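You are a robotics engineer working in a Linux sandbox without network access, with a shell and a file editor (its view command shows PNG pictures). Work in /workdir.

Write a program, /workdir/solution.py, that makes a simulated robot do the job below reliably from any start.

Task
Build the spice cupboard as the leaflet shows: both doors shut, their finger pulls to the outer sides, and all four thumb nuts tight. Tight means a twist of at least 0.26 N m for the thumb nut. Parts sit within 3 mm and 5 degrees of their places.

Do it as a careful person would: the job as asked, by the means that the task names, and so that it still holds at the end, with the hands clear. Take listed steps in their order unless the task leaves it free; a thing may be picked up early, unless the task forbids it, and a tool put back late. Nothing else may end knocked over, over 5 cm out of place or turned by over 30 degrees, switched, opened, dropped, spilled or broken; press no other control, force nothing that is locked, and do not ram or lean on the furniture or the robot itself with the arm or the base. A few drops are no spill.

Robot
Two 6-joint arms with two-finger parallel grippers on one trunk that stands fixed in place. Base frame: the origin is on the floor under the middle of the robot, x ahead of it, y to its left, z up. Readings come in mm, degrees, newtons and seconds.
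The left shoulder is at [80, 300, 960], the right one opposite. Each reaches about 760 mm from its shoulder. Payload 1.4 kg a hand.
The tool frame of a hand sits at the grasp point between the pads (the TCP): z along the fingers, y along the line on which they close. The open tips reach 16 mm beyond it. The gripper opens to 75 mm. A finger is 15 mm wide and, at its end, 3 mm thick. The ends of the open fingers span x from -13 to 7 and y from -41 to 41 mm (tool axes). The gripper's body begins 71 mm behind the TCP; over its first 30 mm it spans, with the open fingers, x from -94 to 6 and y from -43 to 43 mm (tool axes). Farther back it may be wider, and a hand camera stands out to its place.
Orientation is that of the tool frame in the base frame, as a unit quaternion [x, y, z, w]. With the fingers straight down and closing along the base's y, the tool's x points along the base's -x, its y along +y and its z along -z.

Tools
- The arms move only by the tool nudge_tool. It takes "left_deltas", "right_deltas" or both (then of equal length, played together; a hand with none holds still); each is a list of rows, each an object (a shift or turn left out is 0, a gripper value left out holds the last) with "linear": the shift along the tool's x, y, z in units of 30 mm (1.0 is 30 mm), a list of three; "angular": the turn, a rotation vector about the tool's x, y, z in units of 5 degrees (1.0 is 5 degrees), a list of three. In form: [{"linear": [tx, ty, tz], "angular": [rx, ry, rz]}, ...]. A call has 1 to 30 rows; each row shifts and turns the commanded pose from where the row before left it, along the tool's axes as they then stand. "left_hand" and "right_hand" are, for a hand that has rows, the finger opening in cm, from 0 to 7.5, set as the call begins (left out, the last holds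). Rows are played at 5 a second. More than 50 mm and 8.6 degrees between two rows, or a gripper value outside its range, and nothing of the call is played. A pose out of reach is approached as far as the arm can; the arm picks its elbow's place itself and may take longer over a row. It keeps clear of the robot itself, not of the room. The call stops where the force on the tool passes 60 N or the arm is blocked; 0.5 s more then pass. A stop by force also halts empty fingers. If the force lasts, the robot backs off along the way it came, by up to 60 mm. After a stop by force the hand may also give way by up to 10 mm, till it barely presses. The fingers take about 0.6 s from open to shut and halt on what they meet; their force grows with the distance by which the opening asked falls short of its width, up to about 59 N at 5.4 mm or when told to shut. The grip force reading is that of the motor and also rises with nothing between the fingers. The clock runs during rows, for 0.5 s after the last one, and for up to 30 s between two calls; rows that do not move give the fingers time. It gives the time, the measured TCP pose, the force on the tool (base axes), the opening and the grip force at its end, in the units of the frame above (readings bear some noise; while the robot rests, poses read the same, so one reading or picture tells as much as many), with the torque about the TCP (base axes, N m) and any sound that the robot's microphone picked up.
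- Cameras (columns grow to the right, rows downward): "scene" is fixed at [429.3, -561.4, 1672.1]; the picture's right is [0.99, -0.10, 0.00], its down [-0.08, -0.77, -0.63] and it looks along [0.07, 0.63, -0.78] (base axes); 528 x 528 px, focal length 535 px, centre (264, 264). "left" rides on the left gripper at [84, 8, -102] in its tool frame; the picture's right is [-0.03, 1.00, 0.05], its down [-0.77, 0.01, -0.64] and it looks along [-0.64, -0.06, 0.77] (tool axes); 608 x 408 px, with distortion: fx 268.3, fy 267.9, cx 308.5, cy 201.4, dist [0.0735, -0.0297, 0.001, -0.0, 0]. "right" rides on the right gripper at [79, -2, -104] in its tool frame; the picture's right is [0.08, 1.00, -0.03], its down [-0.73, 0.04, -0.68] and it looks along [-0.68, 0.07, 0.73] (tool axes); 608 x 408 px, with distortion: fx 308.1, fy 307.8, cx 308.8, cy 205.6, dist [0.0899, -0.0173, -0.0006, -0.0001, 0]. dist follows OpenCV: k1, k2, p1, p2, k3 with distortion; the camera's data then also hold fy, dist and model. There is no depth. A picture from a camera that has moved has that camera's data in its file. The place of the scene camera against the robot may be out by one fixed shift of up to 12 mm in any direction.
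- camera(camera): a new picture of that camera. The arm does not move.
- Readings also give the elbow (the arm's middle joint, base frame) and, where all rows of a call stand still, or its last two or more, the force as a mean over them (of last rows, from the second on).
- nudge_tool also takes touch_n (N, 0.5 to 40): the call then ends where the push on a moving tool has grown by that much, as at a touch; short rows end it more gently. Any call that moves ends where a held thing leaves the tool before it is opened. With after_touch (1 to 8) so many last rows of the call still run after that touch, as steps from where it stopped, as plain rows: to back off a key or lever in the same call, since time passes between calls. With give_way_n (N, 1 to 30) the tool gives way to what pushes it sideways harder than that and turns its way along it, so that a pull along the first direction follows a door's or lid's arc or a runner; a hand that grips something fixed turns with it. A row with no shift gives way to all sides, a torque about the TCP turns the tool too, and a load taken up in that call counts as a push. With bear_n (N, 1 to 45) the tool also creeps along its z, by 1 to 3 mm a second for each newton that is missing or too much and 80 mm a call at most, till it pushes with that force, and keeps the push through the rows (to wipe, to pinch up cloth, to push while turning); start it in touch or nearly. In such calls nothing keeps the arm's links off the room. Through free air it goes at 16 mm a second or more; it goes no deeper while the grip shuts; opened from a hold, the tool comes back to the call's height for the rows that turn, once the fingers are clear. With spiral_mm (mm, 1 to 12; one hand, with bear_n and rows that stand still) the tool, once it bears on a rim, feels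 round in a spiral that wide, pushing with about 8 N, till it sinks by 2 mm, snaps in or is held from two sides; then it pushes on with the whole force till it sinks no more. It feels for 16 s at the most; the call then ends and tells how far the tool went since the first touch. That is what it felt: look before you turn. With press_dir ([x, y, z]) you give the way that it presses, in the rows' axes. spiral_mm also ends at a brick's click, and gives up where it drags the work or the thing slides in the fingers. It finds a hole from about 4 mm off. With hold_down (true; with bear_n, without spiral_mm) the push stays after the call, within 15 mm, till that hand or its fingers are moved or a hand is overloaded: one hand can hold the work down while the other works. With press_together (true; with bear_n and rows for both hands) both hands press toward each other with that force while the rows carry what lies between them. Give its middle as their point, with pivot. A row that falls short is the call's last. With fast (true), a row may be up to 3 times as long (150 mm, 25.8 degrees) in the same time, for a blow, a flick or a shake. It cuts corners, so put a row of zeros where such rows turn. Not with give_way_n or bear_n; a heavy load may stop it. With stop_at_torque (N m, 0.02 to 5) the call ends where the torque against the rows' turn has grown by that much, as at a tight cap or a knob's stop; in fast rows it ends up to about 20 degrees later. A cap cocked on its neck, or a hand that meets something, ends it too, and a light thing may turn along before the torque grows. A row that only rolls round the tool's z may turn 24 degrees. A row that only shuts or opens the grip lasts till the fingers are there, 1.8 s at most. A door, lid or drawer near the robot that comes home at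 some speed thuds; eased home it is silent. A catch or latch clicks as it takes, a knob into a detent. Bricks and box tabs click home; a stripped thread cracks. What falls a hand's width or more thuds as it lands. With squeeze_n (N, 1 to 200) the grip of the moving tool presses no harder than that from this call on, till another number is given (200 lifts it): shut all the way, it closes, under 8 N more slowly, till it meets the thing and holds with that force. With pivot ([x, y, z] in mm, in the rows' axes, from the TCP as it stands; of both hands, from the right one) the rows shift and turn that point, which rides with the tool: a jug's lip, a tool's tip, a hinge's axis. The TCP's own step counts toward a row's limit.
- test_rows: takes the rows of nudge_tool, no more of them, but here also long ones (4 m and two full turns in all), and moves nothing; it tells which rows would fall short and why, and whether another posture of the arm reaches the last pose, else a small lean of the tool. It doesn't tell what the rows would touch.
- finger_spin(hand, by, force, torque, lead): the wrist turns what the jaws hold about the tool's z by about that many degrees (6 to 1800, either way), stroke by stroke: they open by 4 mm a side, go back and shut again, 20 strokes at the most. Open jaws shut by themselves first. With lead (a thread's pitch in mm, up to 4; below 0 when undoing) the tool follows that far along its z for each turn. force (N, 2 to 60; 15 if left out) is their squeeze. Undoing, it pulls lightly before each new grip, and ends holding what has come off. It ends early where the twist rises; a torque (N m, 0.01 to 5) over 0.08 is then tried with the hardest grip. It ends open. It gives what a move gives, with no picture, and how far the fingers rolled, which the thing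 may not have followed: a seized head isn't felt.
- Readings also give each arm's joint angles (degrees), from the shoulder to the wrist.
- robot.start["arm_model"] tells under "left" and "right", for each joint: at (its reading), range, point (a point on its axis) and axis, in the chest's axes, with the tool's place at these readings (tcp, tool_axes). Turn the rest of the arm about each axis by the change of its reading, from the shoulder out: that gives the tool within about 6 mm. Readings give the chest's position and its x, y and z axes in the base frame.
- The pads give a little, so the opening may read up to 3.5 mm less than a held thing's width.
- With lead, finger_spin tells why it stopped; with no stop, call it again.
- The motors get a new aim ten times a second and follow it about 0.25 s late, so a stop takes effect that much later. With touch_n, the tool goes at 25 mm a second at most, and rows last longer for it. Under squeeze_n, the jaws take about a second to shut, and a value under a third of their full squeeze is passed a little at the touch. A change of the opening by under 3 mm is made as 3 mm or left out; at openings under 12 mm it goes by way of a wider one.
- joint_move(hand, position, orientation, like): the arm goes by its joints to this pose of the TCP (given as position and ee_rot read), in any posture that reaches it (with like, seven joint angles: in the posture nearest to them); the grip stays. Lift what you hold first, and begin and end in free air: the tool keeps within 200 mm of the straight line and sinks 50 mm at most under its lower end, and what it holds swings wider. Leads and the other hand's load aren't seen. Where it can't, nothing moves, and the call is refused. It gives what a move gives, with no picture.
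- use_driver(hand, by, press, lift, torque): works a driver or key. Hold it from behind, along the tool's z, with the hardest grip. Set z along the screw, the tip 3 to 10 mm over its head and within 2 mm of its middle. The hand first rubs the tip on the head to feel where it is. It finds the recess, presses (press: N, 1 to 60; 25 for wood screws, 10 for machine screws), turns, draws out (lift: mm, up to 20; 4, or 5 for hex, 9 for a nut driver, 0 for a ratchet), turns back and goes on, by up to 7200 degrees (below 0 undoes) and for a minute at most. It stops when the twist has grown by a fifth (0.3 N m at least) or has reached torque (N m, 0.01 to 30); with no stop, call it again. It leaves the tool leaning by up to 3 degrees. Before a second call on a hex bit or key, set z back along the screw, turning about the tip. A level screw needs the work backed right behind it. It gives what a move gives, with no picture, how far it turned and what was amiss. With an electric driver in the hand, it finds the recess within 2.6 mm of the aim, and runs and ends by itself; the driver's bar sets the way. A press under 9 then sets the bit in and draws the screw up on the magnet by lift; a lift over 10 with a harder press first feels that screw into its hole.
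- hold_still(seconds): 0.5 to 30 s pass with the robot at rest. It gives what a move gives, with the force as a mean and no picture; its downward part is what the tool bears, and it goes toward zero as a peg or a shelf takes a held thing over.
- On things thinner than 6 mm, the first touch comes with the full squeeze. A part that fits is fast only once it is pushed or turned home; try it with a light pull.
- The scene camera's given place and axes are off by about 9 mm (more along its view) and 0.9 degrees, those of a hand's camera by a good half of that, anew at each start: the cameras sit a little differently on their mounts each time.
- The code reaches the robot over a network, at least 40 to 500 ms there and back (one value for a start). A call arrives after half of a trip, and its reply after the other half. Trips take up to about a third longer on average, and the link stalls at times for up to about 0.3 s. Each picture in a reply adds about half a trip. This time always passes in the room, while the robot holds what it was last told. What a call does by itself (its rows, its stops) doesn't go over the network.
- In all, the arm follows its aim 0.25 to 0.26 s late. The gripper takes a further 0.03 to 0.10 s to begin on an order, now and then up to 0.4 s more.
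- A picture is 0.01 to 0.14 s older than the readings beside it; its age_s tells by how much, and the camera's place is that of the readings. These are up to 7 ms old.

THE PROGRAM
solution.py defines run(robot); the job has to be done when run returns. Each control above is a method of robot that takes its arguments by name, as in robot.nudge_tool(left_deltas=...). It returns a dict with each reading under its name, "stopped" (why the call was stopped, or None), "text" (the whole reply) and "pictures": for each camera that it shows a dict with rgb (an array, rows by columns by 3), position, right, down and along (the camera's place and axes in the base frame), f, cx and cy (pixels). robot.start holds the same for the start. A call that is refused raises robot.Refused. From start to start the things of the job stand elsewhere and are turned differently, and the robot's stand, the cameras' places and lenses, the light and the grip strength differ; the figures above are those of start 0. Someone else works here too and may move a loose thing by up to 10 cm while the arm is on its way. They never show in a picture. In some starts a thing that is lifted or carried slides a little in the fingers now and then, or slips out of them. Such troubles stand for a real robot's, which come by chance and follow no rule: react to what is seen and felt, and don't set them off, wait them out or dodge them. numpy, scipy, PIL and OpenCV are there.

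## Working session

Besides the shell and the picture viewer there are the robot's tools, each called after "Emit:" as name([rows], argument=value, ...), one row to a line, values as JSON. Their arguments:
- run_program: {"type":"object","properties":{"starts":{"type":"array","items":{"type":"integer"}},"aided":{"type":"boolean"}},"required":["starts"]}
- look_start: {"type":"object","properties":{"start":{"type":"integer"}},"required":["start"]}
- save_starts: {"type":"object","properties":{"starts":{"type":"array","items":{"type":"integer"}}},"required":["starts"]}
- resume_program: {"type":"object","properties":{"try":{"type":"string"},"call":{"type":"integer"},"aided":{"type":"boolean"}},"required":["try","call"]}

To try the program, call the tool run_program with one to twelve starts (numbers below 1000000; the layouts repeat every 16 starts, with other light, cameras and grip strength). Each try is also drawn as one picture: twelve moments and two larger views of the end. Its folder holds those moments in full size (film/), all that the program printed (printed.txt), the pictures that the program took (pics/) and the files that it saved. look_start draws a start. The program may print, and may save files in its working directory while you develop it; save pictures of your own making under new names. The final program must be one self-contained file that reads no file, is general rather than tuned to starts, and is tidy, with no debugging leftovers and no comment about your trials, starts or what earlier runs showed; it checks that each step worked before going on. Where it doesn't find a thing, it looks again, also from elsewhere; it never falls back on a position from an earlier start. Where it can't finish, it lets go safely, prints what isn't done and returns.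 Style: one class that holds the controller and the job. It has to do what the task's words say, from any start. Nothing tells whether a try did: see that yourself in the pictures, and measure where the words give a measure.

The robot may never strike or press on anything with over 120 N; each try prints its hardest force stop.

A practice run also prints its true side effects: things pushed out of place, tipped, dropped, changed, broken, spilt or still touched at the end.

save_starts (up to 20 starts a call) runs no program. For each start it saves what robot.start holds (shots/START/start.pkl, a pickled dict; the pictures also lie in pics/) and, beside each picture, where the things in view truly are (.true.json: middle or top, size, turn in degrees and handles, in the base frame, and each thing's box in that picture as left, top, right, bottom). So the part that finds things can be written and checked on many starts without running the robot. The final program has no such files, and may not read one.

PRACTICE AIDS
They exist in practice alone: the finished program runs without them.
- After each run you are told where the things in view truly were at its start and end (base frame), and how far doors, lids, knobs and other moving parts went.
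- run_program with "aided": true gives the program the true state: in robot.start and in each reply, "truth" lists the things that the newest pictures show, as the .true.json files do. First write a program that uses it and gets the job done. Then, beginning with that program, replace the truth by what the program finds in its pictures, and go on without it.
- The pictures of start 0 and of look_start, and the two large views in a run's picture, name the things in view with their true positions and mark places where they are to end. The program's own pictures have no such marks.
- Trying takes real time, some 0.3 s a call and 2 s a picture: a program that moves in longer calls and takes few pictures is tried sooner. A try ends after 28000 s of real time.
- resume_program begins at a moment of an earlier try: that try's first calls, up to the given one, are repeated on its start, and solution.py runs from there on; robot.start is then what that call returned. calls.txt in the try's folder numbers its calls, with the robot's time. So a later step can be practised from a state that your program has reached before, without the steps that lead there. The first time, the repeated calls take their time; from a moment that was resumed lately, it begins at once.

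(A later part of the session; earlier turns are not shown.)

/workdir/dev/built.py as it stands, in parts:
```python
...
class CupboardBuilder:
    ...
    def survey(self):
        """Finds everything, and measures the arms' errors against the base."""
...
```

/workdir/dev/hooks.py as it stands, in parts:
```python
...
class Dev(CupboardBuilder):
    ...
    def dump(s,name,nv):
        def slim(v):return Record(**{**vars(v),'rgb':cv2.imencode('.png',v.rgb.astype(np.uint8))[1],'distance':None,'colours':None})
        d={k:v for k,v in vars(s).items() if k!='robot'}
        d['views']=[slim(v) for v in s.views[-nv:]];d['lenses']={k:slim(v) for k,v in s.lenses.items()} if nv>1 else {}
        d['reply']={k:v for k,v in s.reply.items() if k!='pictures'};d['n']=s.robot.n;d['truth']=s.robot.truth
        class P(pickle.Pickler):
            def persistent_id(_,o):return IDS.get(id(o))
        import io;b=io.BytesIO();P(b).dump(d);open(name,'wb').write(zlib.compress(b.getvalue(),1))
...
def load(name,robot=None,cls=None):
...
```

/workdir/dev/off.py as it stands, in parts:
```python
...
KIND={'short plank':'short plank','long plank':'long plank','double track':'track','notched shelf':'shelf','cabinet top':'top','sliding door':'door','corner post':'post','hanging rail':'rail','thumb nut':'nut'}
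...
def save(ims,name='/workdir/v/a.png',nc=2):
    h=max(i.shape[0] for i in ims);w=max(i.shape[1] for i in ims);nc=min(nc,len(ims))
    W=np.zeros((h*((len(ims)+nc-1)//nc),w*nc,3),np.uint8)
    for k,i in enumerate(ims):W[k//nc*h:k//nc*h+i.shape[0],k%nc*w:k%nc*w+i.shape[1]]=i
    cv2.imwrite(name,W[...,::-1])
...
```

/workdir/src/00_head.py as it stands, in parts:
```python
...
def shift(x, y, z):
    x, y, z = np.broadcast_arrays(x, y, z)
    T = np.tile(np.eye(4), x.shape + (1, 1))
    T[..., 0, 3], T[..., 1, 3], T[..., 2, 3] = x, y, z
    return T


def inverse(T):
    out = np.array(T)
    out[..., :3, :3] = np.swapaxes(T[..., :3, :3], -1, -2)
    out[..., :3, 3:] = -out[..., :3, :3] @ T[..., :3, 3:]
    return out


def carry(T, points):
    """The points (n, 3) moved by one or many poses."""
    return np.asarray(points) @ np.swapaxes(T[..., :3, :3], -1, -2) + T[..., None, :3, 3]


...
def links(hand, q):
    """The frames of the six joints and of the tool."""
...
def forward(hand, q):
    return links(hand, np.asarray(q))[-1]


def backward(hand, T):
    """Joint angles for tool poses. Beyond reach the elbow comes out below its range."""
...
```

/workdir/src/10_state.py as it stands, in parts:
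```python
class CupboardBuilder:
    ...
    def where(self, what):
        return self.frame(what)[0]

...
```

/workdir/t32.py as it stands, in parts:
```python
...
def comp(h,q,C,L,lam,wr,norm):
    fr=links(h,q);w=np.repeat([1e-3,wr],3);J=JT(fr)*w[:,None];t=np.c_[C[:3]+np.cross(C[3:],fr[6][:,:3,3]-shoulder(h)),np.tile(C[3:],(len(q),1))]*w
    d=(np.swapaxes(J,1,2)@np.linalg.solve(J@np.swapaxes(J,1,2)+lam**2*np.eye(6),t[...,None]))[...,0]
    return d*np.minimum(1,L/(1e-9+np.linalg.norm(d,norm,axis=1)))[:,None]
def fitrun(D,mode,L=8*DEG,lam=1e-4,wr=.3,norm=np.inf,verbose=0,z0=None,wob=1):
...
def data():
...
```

```bash
cd /workdir && python3 - <<'E'
import sys;sys.path.insert(0,'/workdir')
from t32 import *
DS=data()
for k in[dict(L=a*DEG) for a in(5.73,7,7.5,8.6,10)]+[dict(lam=a) for a in(.003,.01,.02)]+[dict(norm=2,L=a*DEG) for a in(10,11.5)]:print(k,*[round(fitrun(D,'read',**k).cost) for D in DS.values()],flush=True)
for r,D in DS.items():print(r,6*len(D['views']),fitrun(D,'read',verbose=2).cost)
E
```

```text
{'L': 0.10000736613927509} 355 207 290 322 302 210
{'L': 0.12217304763960307} 300 206 287 315 295 209
{'L': 0.1308996938995747} 290 206 286 313 293 196
{'L': 0.15009831567151233} 290 206 284 311 293 196
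{'L': 0.17453292519943295} 337 206 283 316 298 196
{'lam': 0.003} 285 206 285 312 292 196
{'lam': 0.01} 284 206 281 330 286 197
{'lam': 0.02} 803 214 281 372 326 208
{'norm': 2, 'L': 0.17453292519943295} 344 206 285 313 293 196
{'norm': 2, 'L': 0.2007128639793479} 314 206 284 313 294 196
    [-13.  23.  75.  72.  12. 108.] [ 2.19  2.34  2.87  0.23 -0.31  0.02] 28
  l [-3.15  0.92 -0.14  5.17 -0.13 -0.85] C [20.1  0.6 -5.4] [-0.33 -1.56  0.08] sag [0.35 0.13 0.58 0.53] play [ 0.09  0.   -0.    0.1   0.07  0.04] mount [ 0.   0.7 -1.5]
  r [-0.    0.33  0.27 -1.17  1.62  2.39] C [-2.6 -2.1  3.5] [-0.16 -0.93 -0.4 ] sag [0.47 0.27 0.33 0.54] play [0.1  0.   0.   0.02 0.1  0.03] mount [ 2.9  2.8 -1.6]
017_start56 432 285.4596027745575
    [ 3. 25. 70. 65. -9. 93.] [2.04 1.2  1.89 0.06 0.   0.08] 47
  l [-0.   -0.14  0.06  1.35 -3.52 -3.15] C [ 7.   2.9 -0.1] [ 0.22 -0.18  0.76] sag [0.36 0.16 0.53 0.53] play [ 0.14 -0.    0.    0.1   0.06  0.03] mount [  0.6  -1.7 -12.2]
  r [-0.    0.4   0.38 -0.86  0.79 -1.22] C [-1.6 -1.4  3.4] [-0.09 -0.97 -0.3 ] sag [0.63 0.17 0.36 0.62] play [0.11 0.   0.   0.04 0.07 0.03] mount [ 3.8 -0.8  0.2]
017_start57 432 206.44495713694747
    [ 53.  21. 114.  30. -59.  92.] [-1.79 -0.38 -0.3  -0.08  0.32  0.03] 31
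  l [ 0.22  0.13  0.02  2.41 -1.2  -2.54] C [11.   0.2 -2.9] [ 0.05 -0.82  0.15] sag [0.52 0.05 0.67 0.45] play [0.09 0.   0.   0.05 0.09 0.06] mount [-3.5 -1.  -3.9]
  r [-0.    0.49 -0.14 -0.91 -1.13  1.8 ] C [-3.8  2.9 -0.5] [ 0.   -1.17  0.3 ] sag [0.6  0.11 0.3  0.43] play [ 0.1   0.   -0.    0.03  0.09  0.04] mount [-0.9  3.6  4.8]
017_start58 432 285.2110398499247
    [ 66.  60.  51.  77. -71.  74.] [-2.   -3.26 -5.43 -0.15 -0.82  0.6 ] 197
  l [-0.    0.2   0.48 -0.32  0.24  1.79] C [-0.1 -0.1 -2. ] [ 0.1  -1.37  0.04] sag [ 0.55 -0.01  0.63  0.43] play [0.12 0.   0.   0.09 0.1  0.06] mount [-0.2 -1.5 -2.6]
  r [ 0.78  0.65  0.25 -4.01  1.13 -3.95] C [-14.6  -1.5   1. ] [-0.31 -1.65 -0.57] sag [0.56 0.2  0.21 0.54] play [ 0.09  0.    0.   -0.    0.08  0.05] mount [-5.8  6.4  0.1]
017_start59 432 311.5372475684456
  l [ 0.88  0.33  0.09 -2.53 -4.42  2.67] C [-9.6  7.5  2. ] [ 0.23 -0.96  1.02] sag [0.59 0.14 0.54 0.51] play [0.11 0.   0.   0.09 0.1  0.04] mount [ 3.3 -2.8 -5. ]
  r [-0.    0.53  0.17 -0.63  0.21  2.97] C [-2.   1.6  0.9] [-0.05 -1.25 -0.08] sag [0.66 0.2  0.38 0.52] play [0.09 0.   0.   0.05 0.11 0.08] mount [ 1.9 -1.1  3.2]
017_start62 432 292.48058055699516
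  l [ 0.   -0.12  0.7   0.05  0.12  2.55] C [ 3.5  1.9 -0.5] [-0.04 -0.85 -0.14] sag [0.46 0.17 0.5  0.52] play [ 0.11 -0.    0.    0.1   0.07  0.04] mount [ 4.8 -1.4 -4.5]
  r [-0.    0.71  0.14  4.06 -0.13 -0.  ] C [17.2 -0.6 -2.2] [ 0.18 -1.39  0.06] sag [0.46 0.22 0.58 0.63] play [0.1  0.   0.   0.09 0.07 0.05] mount [ 0.7  5.  17.1]
017_start63 432 195.94836754756213
```

```bash
cd /workdir && python3 - <<'E'
import sys;sys.path.insert(0,'/workdir')
from t32 import *
DS=data();F={r:fitrun(D,'read',lam=.006) for r,D in DS.items()};pickle.dump(F,open('v/F.pkl','wb'))
def err(h,p,q):
    fr=links(h,q);w=(fr[-1]@[-CRANK,0,-105,1])[:,:3];lever=np.array([(np.cross(UP,w-fr[j][:,:3,3])*fr[j][:,:3,JOINT_AXES[j]]).sum(1) for j in range(6)]).T
    C=p[18:24].copy();C[5]-=p[0]
    return (forward(h,q+p[:6]+lever/[1,500,400,150,100,50]*(SAG+p[6:12])+np.clip(lever/5,-1,1)*(PLAY+p[24:])+comp(h,q,C,8*DEG,.006,.3,np.inf))-fr[-1])[:,:3,3]
for z in(760,860,960):
  for x in(250,350,450,550):
    o=[]
    for y in(100,200,300,400):
        E=np.array([err(h,p,backward(h,shift(x,y*SIDE[h],z)@FINGERS_DOWN)[None])[0] for f in F.values() for h,p in zip(SIDE,f.P)]);o.append(f'{E.mean(0).round(1)}±{E.std(0).round(1)}')
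    print(x,z,*o)
P=np.array([p for f in F.values() for p in f.P]);print('mean',P.mean(0)[:6]/DEG,P.mean(0)[18:21],P.mean(0)[21:24]/DEG,(SAG+P.mean(0)[6:12])/DEG,(PLAY+P.mean(0)[24:])/DEG);print('sd',P.std(0)[:6]/DEG,P.std(0)[18:21],P.std(0)[21:24]/DEG,P.std(0)[6:12]/DEG,P.std(0)[24:]/DEG,P.std(0)[12:15],P.std(0)[15:18]/DEG)
for wob in(.3,.6):print(wob,*[round(fitrun(D,'read',lam=.006,wob=wob).cost) for D in DS.values()])
E
```

```text
250 760 [0.9 1.7 0.4]±[3.  7.5 1.3] [0.6 0.8 1.3]±[1.5 4.7 1.2] [ 1.  -0.5  1.5]±[0.9 1.2 1. ] [ 2.  -1.4  1. ]±[1.5 4.2 1. ]
350 760 [0.6 1.3 0.7]±[1.8 6.  1. ] [0.4 0.5 1.6]±[1.  3.4 0.9] [ 0.6 -0.3  1.8]±[0.9 0.7 0.8] [ 1.2 -1.1  1.3]±[1.1 3.2 0.8]
450 760 [0.1 0.9 0.6]±[1.1 4.8 0.9] [0.2 0.4 1.4]±[0.8 2.8 0.8] [ 0.3 -0.2  1.6]±[0.8 0.9 0.7] [ 0.6 -0.8  1.3]±[0.9 2.7 0.7]
550 760 [0.1 1.4 0.3]±[5.3 5.8 0.7] [-0.3  0.7  0.8]±[6.2 3.3 0.7] [-4.1 -2.3 -2.4]±[9.4 7.2 3.8] [-0.4 -1.   0.7]±[5.9 3.5 0.8]
250 860 [0.1 1.9 0.1]±[2.9 7.2 1.3] [-0.1  0.9  0.8]±[1.4 4.7 1.2] [ 0.4 -0.4  0.9]±[0.8 1.5 1. ] [ 1.2 -1.5  0.5]±[1.5 3.7 1. ]
350 860 [0.  1.4 0.4]±[1.6 5.8 1. ] [-0.1  0.6  1.2]±[0.8 3.5 0.9] [ 0.1 -0.3  1.4]±[0.7 0.9 0.8] [ 0.7 -1.1  1. ]±[1.1 2.7 0.7]
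450 860 [-0.5  0.9  0.3]±[1.6 4.3 0.8] [-0.1  0.5  1.1]±[0.6 2.8 0.7] [-0.  -0.2  1.3]±[0.7 0.8 0.7] [ 0.3 -0.8  1. ]±[0.9 2.3 0.6]
550 860 [-0.1  1.5  0.3]±[5.  5.7 1.1] [-0.4  0.8  0.7]±[5.9 3.2 1.3] [-0.5 -0.1  0.8]±[6.1 1.2 1.5] [-0.4 -1.   0.6]±[5.7 3.1 1.6]
250 960 [-0.7  2.1 -0.1]±[2.7 7.2 1.3] [-0.7  1.   0.7]±[1.2 4.9 1.2] [-0.1 -0.4  0.8]±[0.7 1.7 1.1] [ 0.7 -1.6  0.3]±[1.6 3.3 1. ]
350 960 [-0.4  1.7  0.3]±[1.5 5.7 1. ] [-0.4  0.7  1. ]±[0.6 3.6 0.9] [-0.1 -0.3  1.2]±[0.7 1.1 0.8] [ 0.3 -1.2  0.8]±[1.2 2.4 0.7]
450 960 [-0.3  1.8  0.2]±[3.8 6.4 2.1] [-0.9  0.3  0.8]±[2.1 2.4 0.7] [-0.4 -0.4  1.1]±[1.4 0.8 0.6] [-0.3 -1.3  0.7]±[1.9 2.9 0.7]
550 960 [-0.3  1.5  0.4]±[4.6 5.6 1.9] [-0.5  0.8  0.8]±[5.4 3.2 2.1] [-0.5 -0.1  0.8]±[5.6 1.  2.3] [-0.5 -1.   0.6]±[5.2 2.7 2.4]
mean [-0.14  0.37  0.19  0.22 -0.53  0.2 ] [ 1.99  1.11 -0.35] [-0.02 -1.11  0.06] [ 0.    0.52  0.15  0.47  0.53 -0.  ] [0.1  0.   0.   0.06 0.08 0.05]
sd [1.   0.31 0.23 2.52 1.73 2.39] [9.99 2.52 2.51] [0.18 0.39 0.44] [0.   0.09 0.07 0.14 0.06 0.  ] [0.01 0.   0.   0.03 0.02 0.01] [2.94 2.88 6.73] [0.33 0.2  0.2 ]
0.3 561 424 655 631 659 451
0.6 388 286 422 442 429 284
```

```bash
cd /workdir && cat t24.py t27.py; python3 t27.py; ls v; ls -la v/w0.pkl; free -m
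```

```text
"""planner feasibility over all layouts, from true positions"""
import sys;sys.path.insert(0,'dev')
from hooks import *
def world(n):
    f=f'v/w{n}.pkl'
    if os.path.exists(f):return load(f)
    st,D=survey(n);c=Dev(Link(Record(start=st,Refused=KeyError)));o=pickle.load(open(f'v/cal{n}.pkl','rb'))
    c.say=lambda *a:0
    c.base=c.new_body('base',o.bodies[0].pose,[1]*6);c.base.placed=True;c.bodies=[c.base];c.x=o.x.copy()
    for i in [1,4,2,6,5,7,11,8,13,12,14,9,0]:
        d=D[i];c.read(d['r']);v=c.prepare(d['cam'],d['pic']);c.views.append(v);c.lenses[v.camera]=v
    c.look=c.park=c.look_over=lambda *a:0;c.find_base=lambda:'left';c.survey()
    for k in('look','park','look_over','find_base','say'):vars(c).pop(k)
    c.dump(f,2);return c
if __name__=='__main__':
  for n in map(int,sys.argv[1:]):
    c=world(n);out=[];t=time.time()
    for kind,place in STEPS:
        parts=[b for b in c.bodies if b.kind==kind and not b.placed]
        if not parts:out.append(kind[:2]+':?');continue
        p=c.plan(parts,place)
        if p.cost<np.inf:out.append('%s:%s%.0f'%(kind[:3],p.hand[0],p.cost)+(' s%.0f'%(p.slant/DEG) if p.slant else '')+(' L%.0f'%(p.lean/DEG) if p.lean else '')+(' d%.0f'%p.end if p.end else ''))
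        else:
            g=p.grasps;out.append(kind[:3].upper()+':X('+''.join(h[0] for h in SIDE if any(np.isfinite(c.picks(h,b,g,g.cost>=0)[0]).any() for b in parts))+'>'+''.join(h[0] for h in SIDE if np.isfinite(c.placings(h,p.part,place,g)[0]).any())+')')
        p.part.placed=True;c.attach(p.part,c.base,c.sized(place),[.1]*6)
    print(n,'%.0fs'%(time.time()-t),'|'.join(out))
from t24 import *
for n in range(16):
    c=world(n);f=lambda b:'%s(%.0f,%.0f|%.0f)'%(b.kind.replace(' ','')[:5],*c.middle(b)[:2],heading(c.where(b))/DEG)
    print(n,'z%.0f s%.2f'%(c.bench,c.scale),*[f(b) for b in c.bodies+c.racks if b.kind in('base','track','rail','top','shelf','plank rack','long rack','post rack')])
0 z728 s0.97 base(605,131|13) shelf(433,84|17) top(715,-178|100) rail(720,521|-43) plank(353,416|15) longr(468,449|1) postr(476,-188|16)
1 z723 s1.05 base(516,0|-3) shelf(332,-1|-175) top(606,-425|154) rail(641,335|-1) track(598,333|1) plank(357,358|-5) longr(505,350|163) postr(437,-310|-15)
2 z733 s0.98 base(541,96|6) shelf(371,78|168) top(599,-209|16) rail(596,403|11) track(744,419|36) plank(335,397|9) longr(498,437|7) postr(468,-239|-168)
3 z717 s0.94 base(534,52|1) shelf(335,4|-10) top(559,-293|-88) rail(640,336|6) track(790,371|170) plank(324,320|-4) longr(474,328|2) postr(344,-249|-4)
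4 z720 s0.95 base(576,-30|0) shelf(379,-31|-1) top(585,-396|1) rail(739,284|137) track(528,140|97) plank(385,313|5) longr(508,326|175) postr(412,-334|-3)
5 z737 s1.01 base(481,211|15) shelf(321,130|-155) top(556,-97|20) rail(572,548|69) plank(220,422|14) longr(350,519|28) postr(404,-160|19)
6 z719 s1.04 base(577,21|4) shelf(389,72|-9) top(682,-326|7) rail(661,358|5) plank(406,355|3) longr(528,353|1) postr(435,-263|-5)
7 z729 s1.00 base(573,-19|-6) shelf(376,-48|-178) top(618,-427|-65) rail(779,287|-161) plank(396,302|-7) longr(555,318|165) postr(366,-351|-21)
8 z717 s0.95 base(525,-8|-11) shelf(378,10|-2) top(660,-408|154) rail(692,222|-20) track(643,301|178) plank(413,286|-6) longr(537,295|177) postr(327,-270|1)
9 z730 s0.94 base(491,48|8) shelf(309,40|4) top(615,-352|143) rail(633,405|28) track(521,364|2) plank(275,369|14) longr(403,355|25) postr(363,-290|4)
10 z733 s1.06 base(535,-36|-5) shelf(382,-81|-1) top(651,-362|76) rail(662,273|-11) track(752,257|8) plank(409,293|0) longr(569,321|164) postr(358,-360|-5)
11 z722 s1.06 base(525,165|7) shelf(326,146|-177) top(714,-222|-89) rail(608,513|15) track(934,-308|7) plank(301,487|2) longr(448,508|15) postr(372,-178|4)
12 z723 s0.97 base(491,166|11) shelf(313,110|-3) top(669,-152|38) rail(558,554|169) track(479,530|179) plank(239,456|20) longr(362,465|7) postr(446,-201|-3)
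13 z726 s0.96 base(502,58|11) shelf(306,-37|-161) top(693,-284|-32) rail(671,434|158) plank(260,369|13) longr(417,350|19) postr(403,-288|8)
14 z733 s0.98 base(499,248|14) shelf(318,152|-162) top(679,-66|-75) rail(586,614|168) plank(259,496|26) longr(396,507|31) postr(446,-122|8)
15 z720 s1.06 base(484,77|7) shelf(304,55|3) top(708,-287|-156) rail(562,419|-174) track(496,426|10) plank(265,360|7) longr(393,401|2) postr(482,-220|16)
007_start22.pkl
007_start22_cams.pkl
007_start38.pkl
007_start6.pkl
007_start6_cams.pkl
F.pkl
N_007_start22.pkl
N_007_start6.pkl
a.png
b.png
ba_017_start56.pkl
ba_017_start57.pkl
ba_017_start58.pkl
ba_017_start59.pkl
ba_017_start62.pkl
ba_017_start63.pkl
c.png
cal0.pkl
cal1.pkl
cal10.pkl
cal11.pkl
cal12.pkl
cal13.pkl
cal14.pkl
cal15.pkl
cal2.pkl
cal3.pkl
cal4.pkl
cal5.pkl
cal6.pkl
cal7.pkl
cal8.pkl
cal9.pkl
d.png
det0.pkl
det1.pkl
det10.pkl
det11.pkl
det12.pkl
det13.pkl
det14.pkl
det15.pkl
det2.pkl
det3.pkl
det4.pkl
det5.pkl
det6.pkl
det7.pkl
det8.pkl
det9.pkl
m0.png
m1.png
m2.png
m3.png
o1
o1.txt
o2
sv48.pkl
sv49.pkl
sv53.pkl
sv57.pkl
tmp
w0.pkl
w1.pkl
w10.pkl
w11.pkl
w12.pkl
w13.pkl
w14.pkl
w15.pkl
w2.pkl
w3.pkl
w4.pkl
w5.pkl
w6.pkl
w7.pkl
w8.pkl
w9.pkl
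-rw-r--r-- 1 agent agent 2190326 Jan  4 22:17 v/w0.pkl
               total        used        free      shared  buff/cache   available
Mem:            3983         410        3404          13         398        3573
Swap:              0           0           0
```

View /workdir/runs/012_start62/film.png

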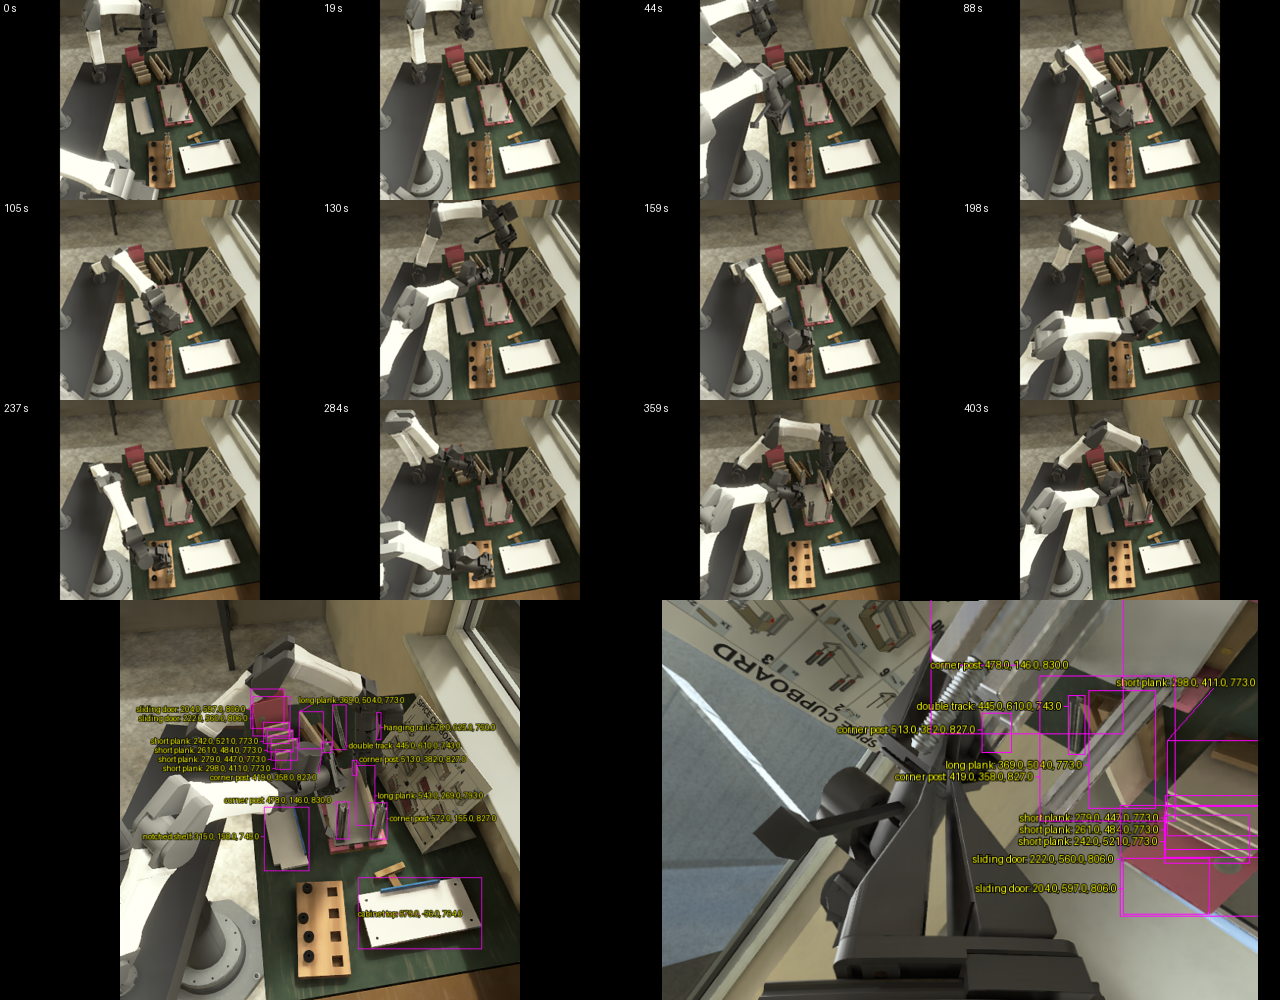

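```bash
cd /workdir
python3 - <<'E'
import sys;sys.path.insert(0,'/workdir/dev')
from hooks import *
import json
W={}
for n in range(16):
    c=load(f'v/w{n}.pkl');B=c.where(c.base);T={}
    for f in glob.glob(f'shots/{n}/pics/*.true.json'):
        d=json.load(open(f))
        for t in (d if isinstance(d,list) else d['things']):T[t['name'],tuple(t['centre'])]=t
    for d in survey(n)[1]:
        for t in d.get('truth') or d['r'].get('truth') or []:T[t['name'],tuple(t['centre'])]=t
    W[n]=list(T.values())
    print(n,*['%s%s'%(t['name'][:14],carry(inverse(B),[t['centre']])[0].round()) for t in T.values() if KIND.get(t['name']) in(None,'track','top','rail')])
pickle.dump(W,open('v/truths.pkl','wb'))
ims=[cv2.imread(f'shots/{n}/pics/000_scene.png')[120:,60:,::-1] for n in range(16)]
save(ims,nc=4)
E
```

```text
0 double track[ 30. 340. -14.] cabinet top[  45. -315.    6.] hanging rail[194. 366.  -5.]
1 double track[ 66. 343. -17.] cabinet top[ 119. -413.    8.] hanging rail[107. 347.  -8.]
2 double track[228. 302. -14.] cabinet top[  22. -308.    8.] hanging rail[ 79. 300.  -6.]
3 double track[256. 310. -14.] cabinet top[   9. -347.    7.] hanging rail[105. 279.  -7.] double track[256. 309. -14.]
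4 double track[-53. 169. -15.] cabinet top[   1. -366.    9.] hanging rail[157. 312.  -8.]
5 double track[-90.  70. -19.] cabinet top[   1. -323.    8.] hanging rail[185. 297.  -9.]
6 double track[ 41. 339. -14.] cabinet top[  77. -351.   14.] hanging rail[ 98. 332.  -5.] double track[ 40. 339. -14.] post board[-165. -273.   -9.] polish sprayer[  30. -574.   45.] plank holder[-157.  343.  -11.] cork block[ -68. -670.   19.]
7 double track[ 53. 356. -19.] cabinet top[  96. -402.    4.] hanging rail[178. 327. -10.]
8 double track[ 60. 322. -13.] cabinet top[ 213. -366.   11.] hanging rail[125. 252.  -6.] batten rest[ 134. -348.   -4.]
9 double track[ 71. 310. -14.] cabinet top[  71. -410.    9.] hanging rail[192. 334.  -6.]
10 double track[191. 312. -14.] cabinet top[ 148. -312.    8.] hanging rail[100. 320.  -7.]
11 double track[ 55. 354. -19.] cabinet top[ 132. -412.   12.] hanging rail[126. 328. -10.]
12 double track[ 52. 358. -12.] cabinet top[ 107. -341.   12.] hanging rail[135. 370.  -3.]
13 double track[ 83. 327. -15.] cabinet top[ 120. -372.   12.] hanging rail[236. 337.  -5.]
14 double track[ 34. 365. -17.] cabinet top[ 104. -338.    7.] hanging rail[167. 348.  -8.]
15 double track[ 72. 344. -19.] cabinet top[ 192. -389.    5.] hanging rail[134. 329. -11.]
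```

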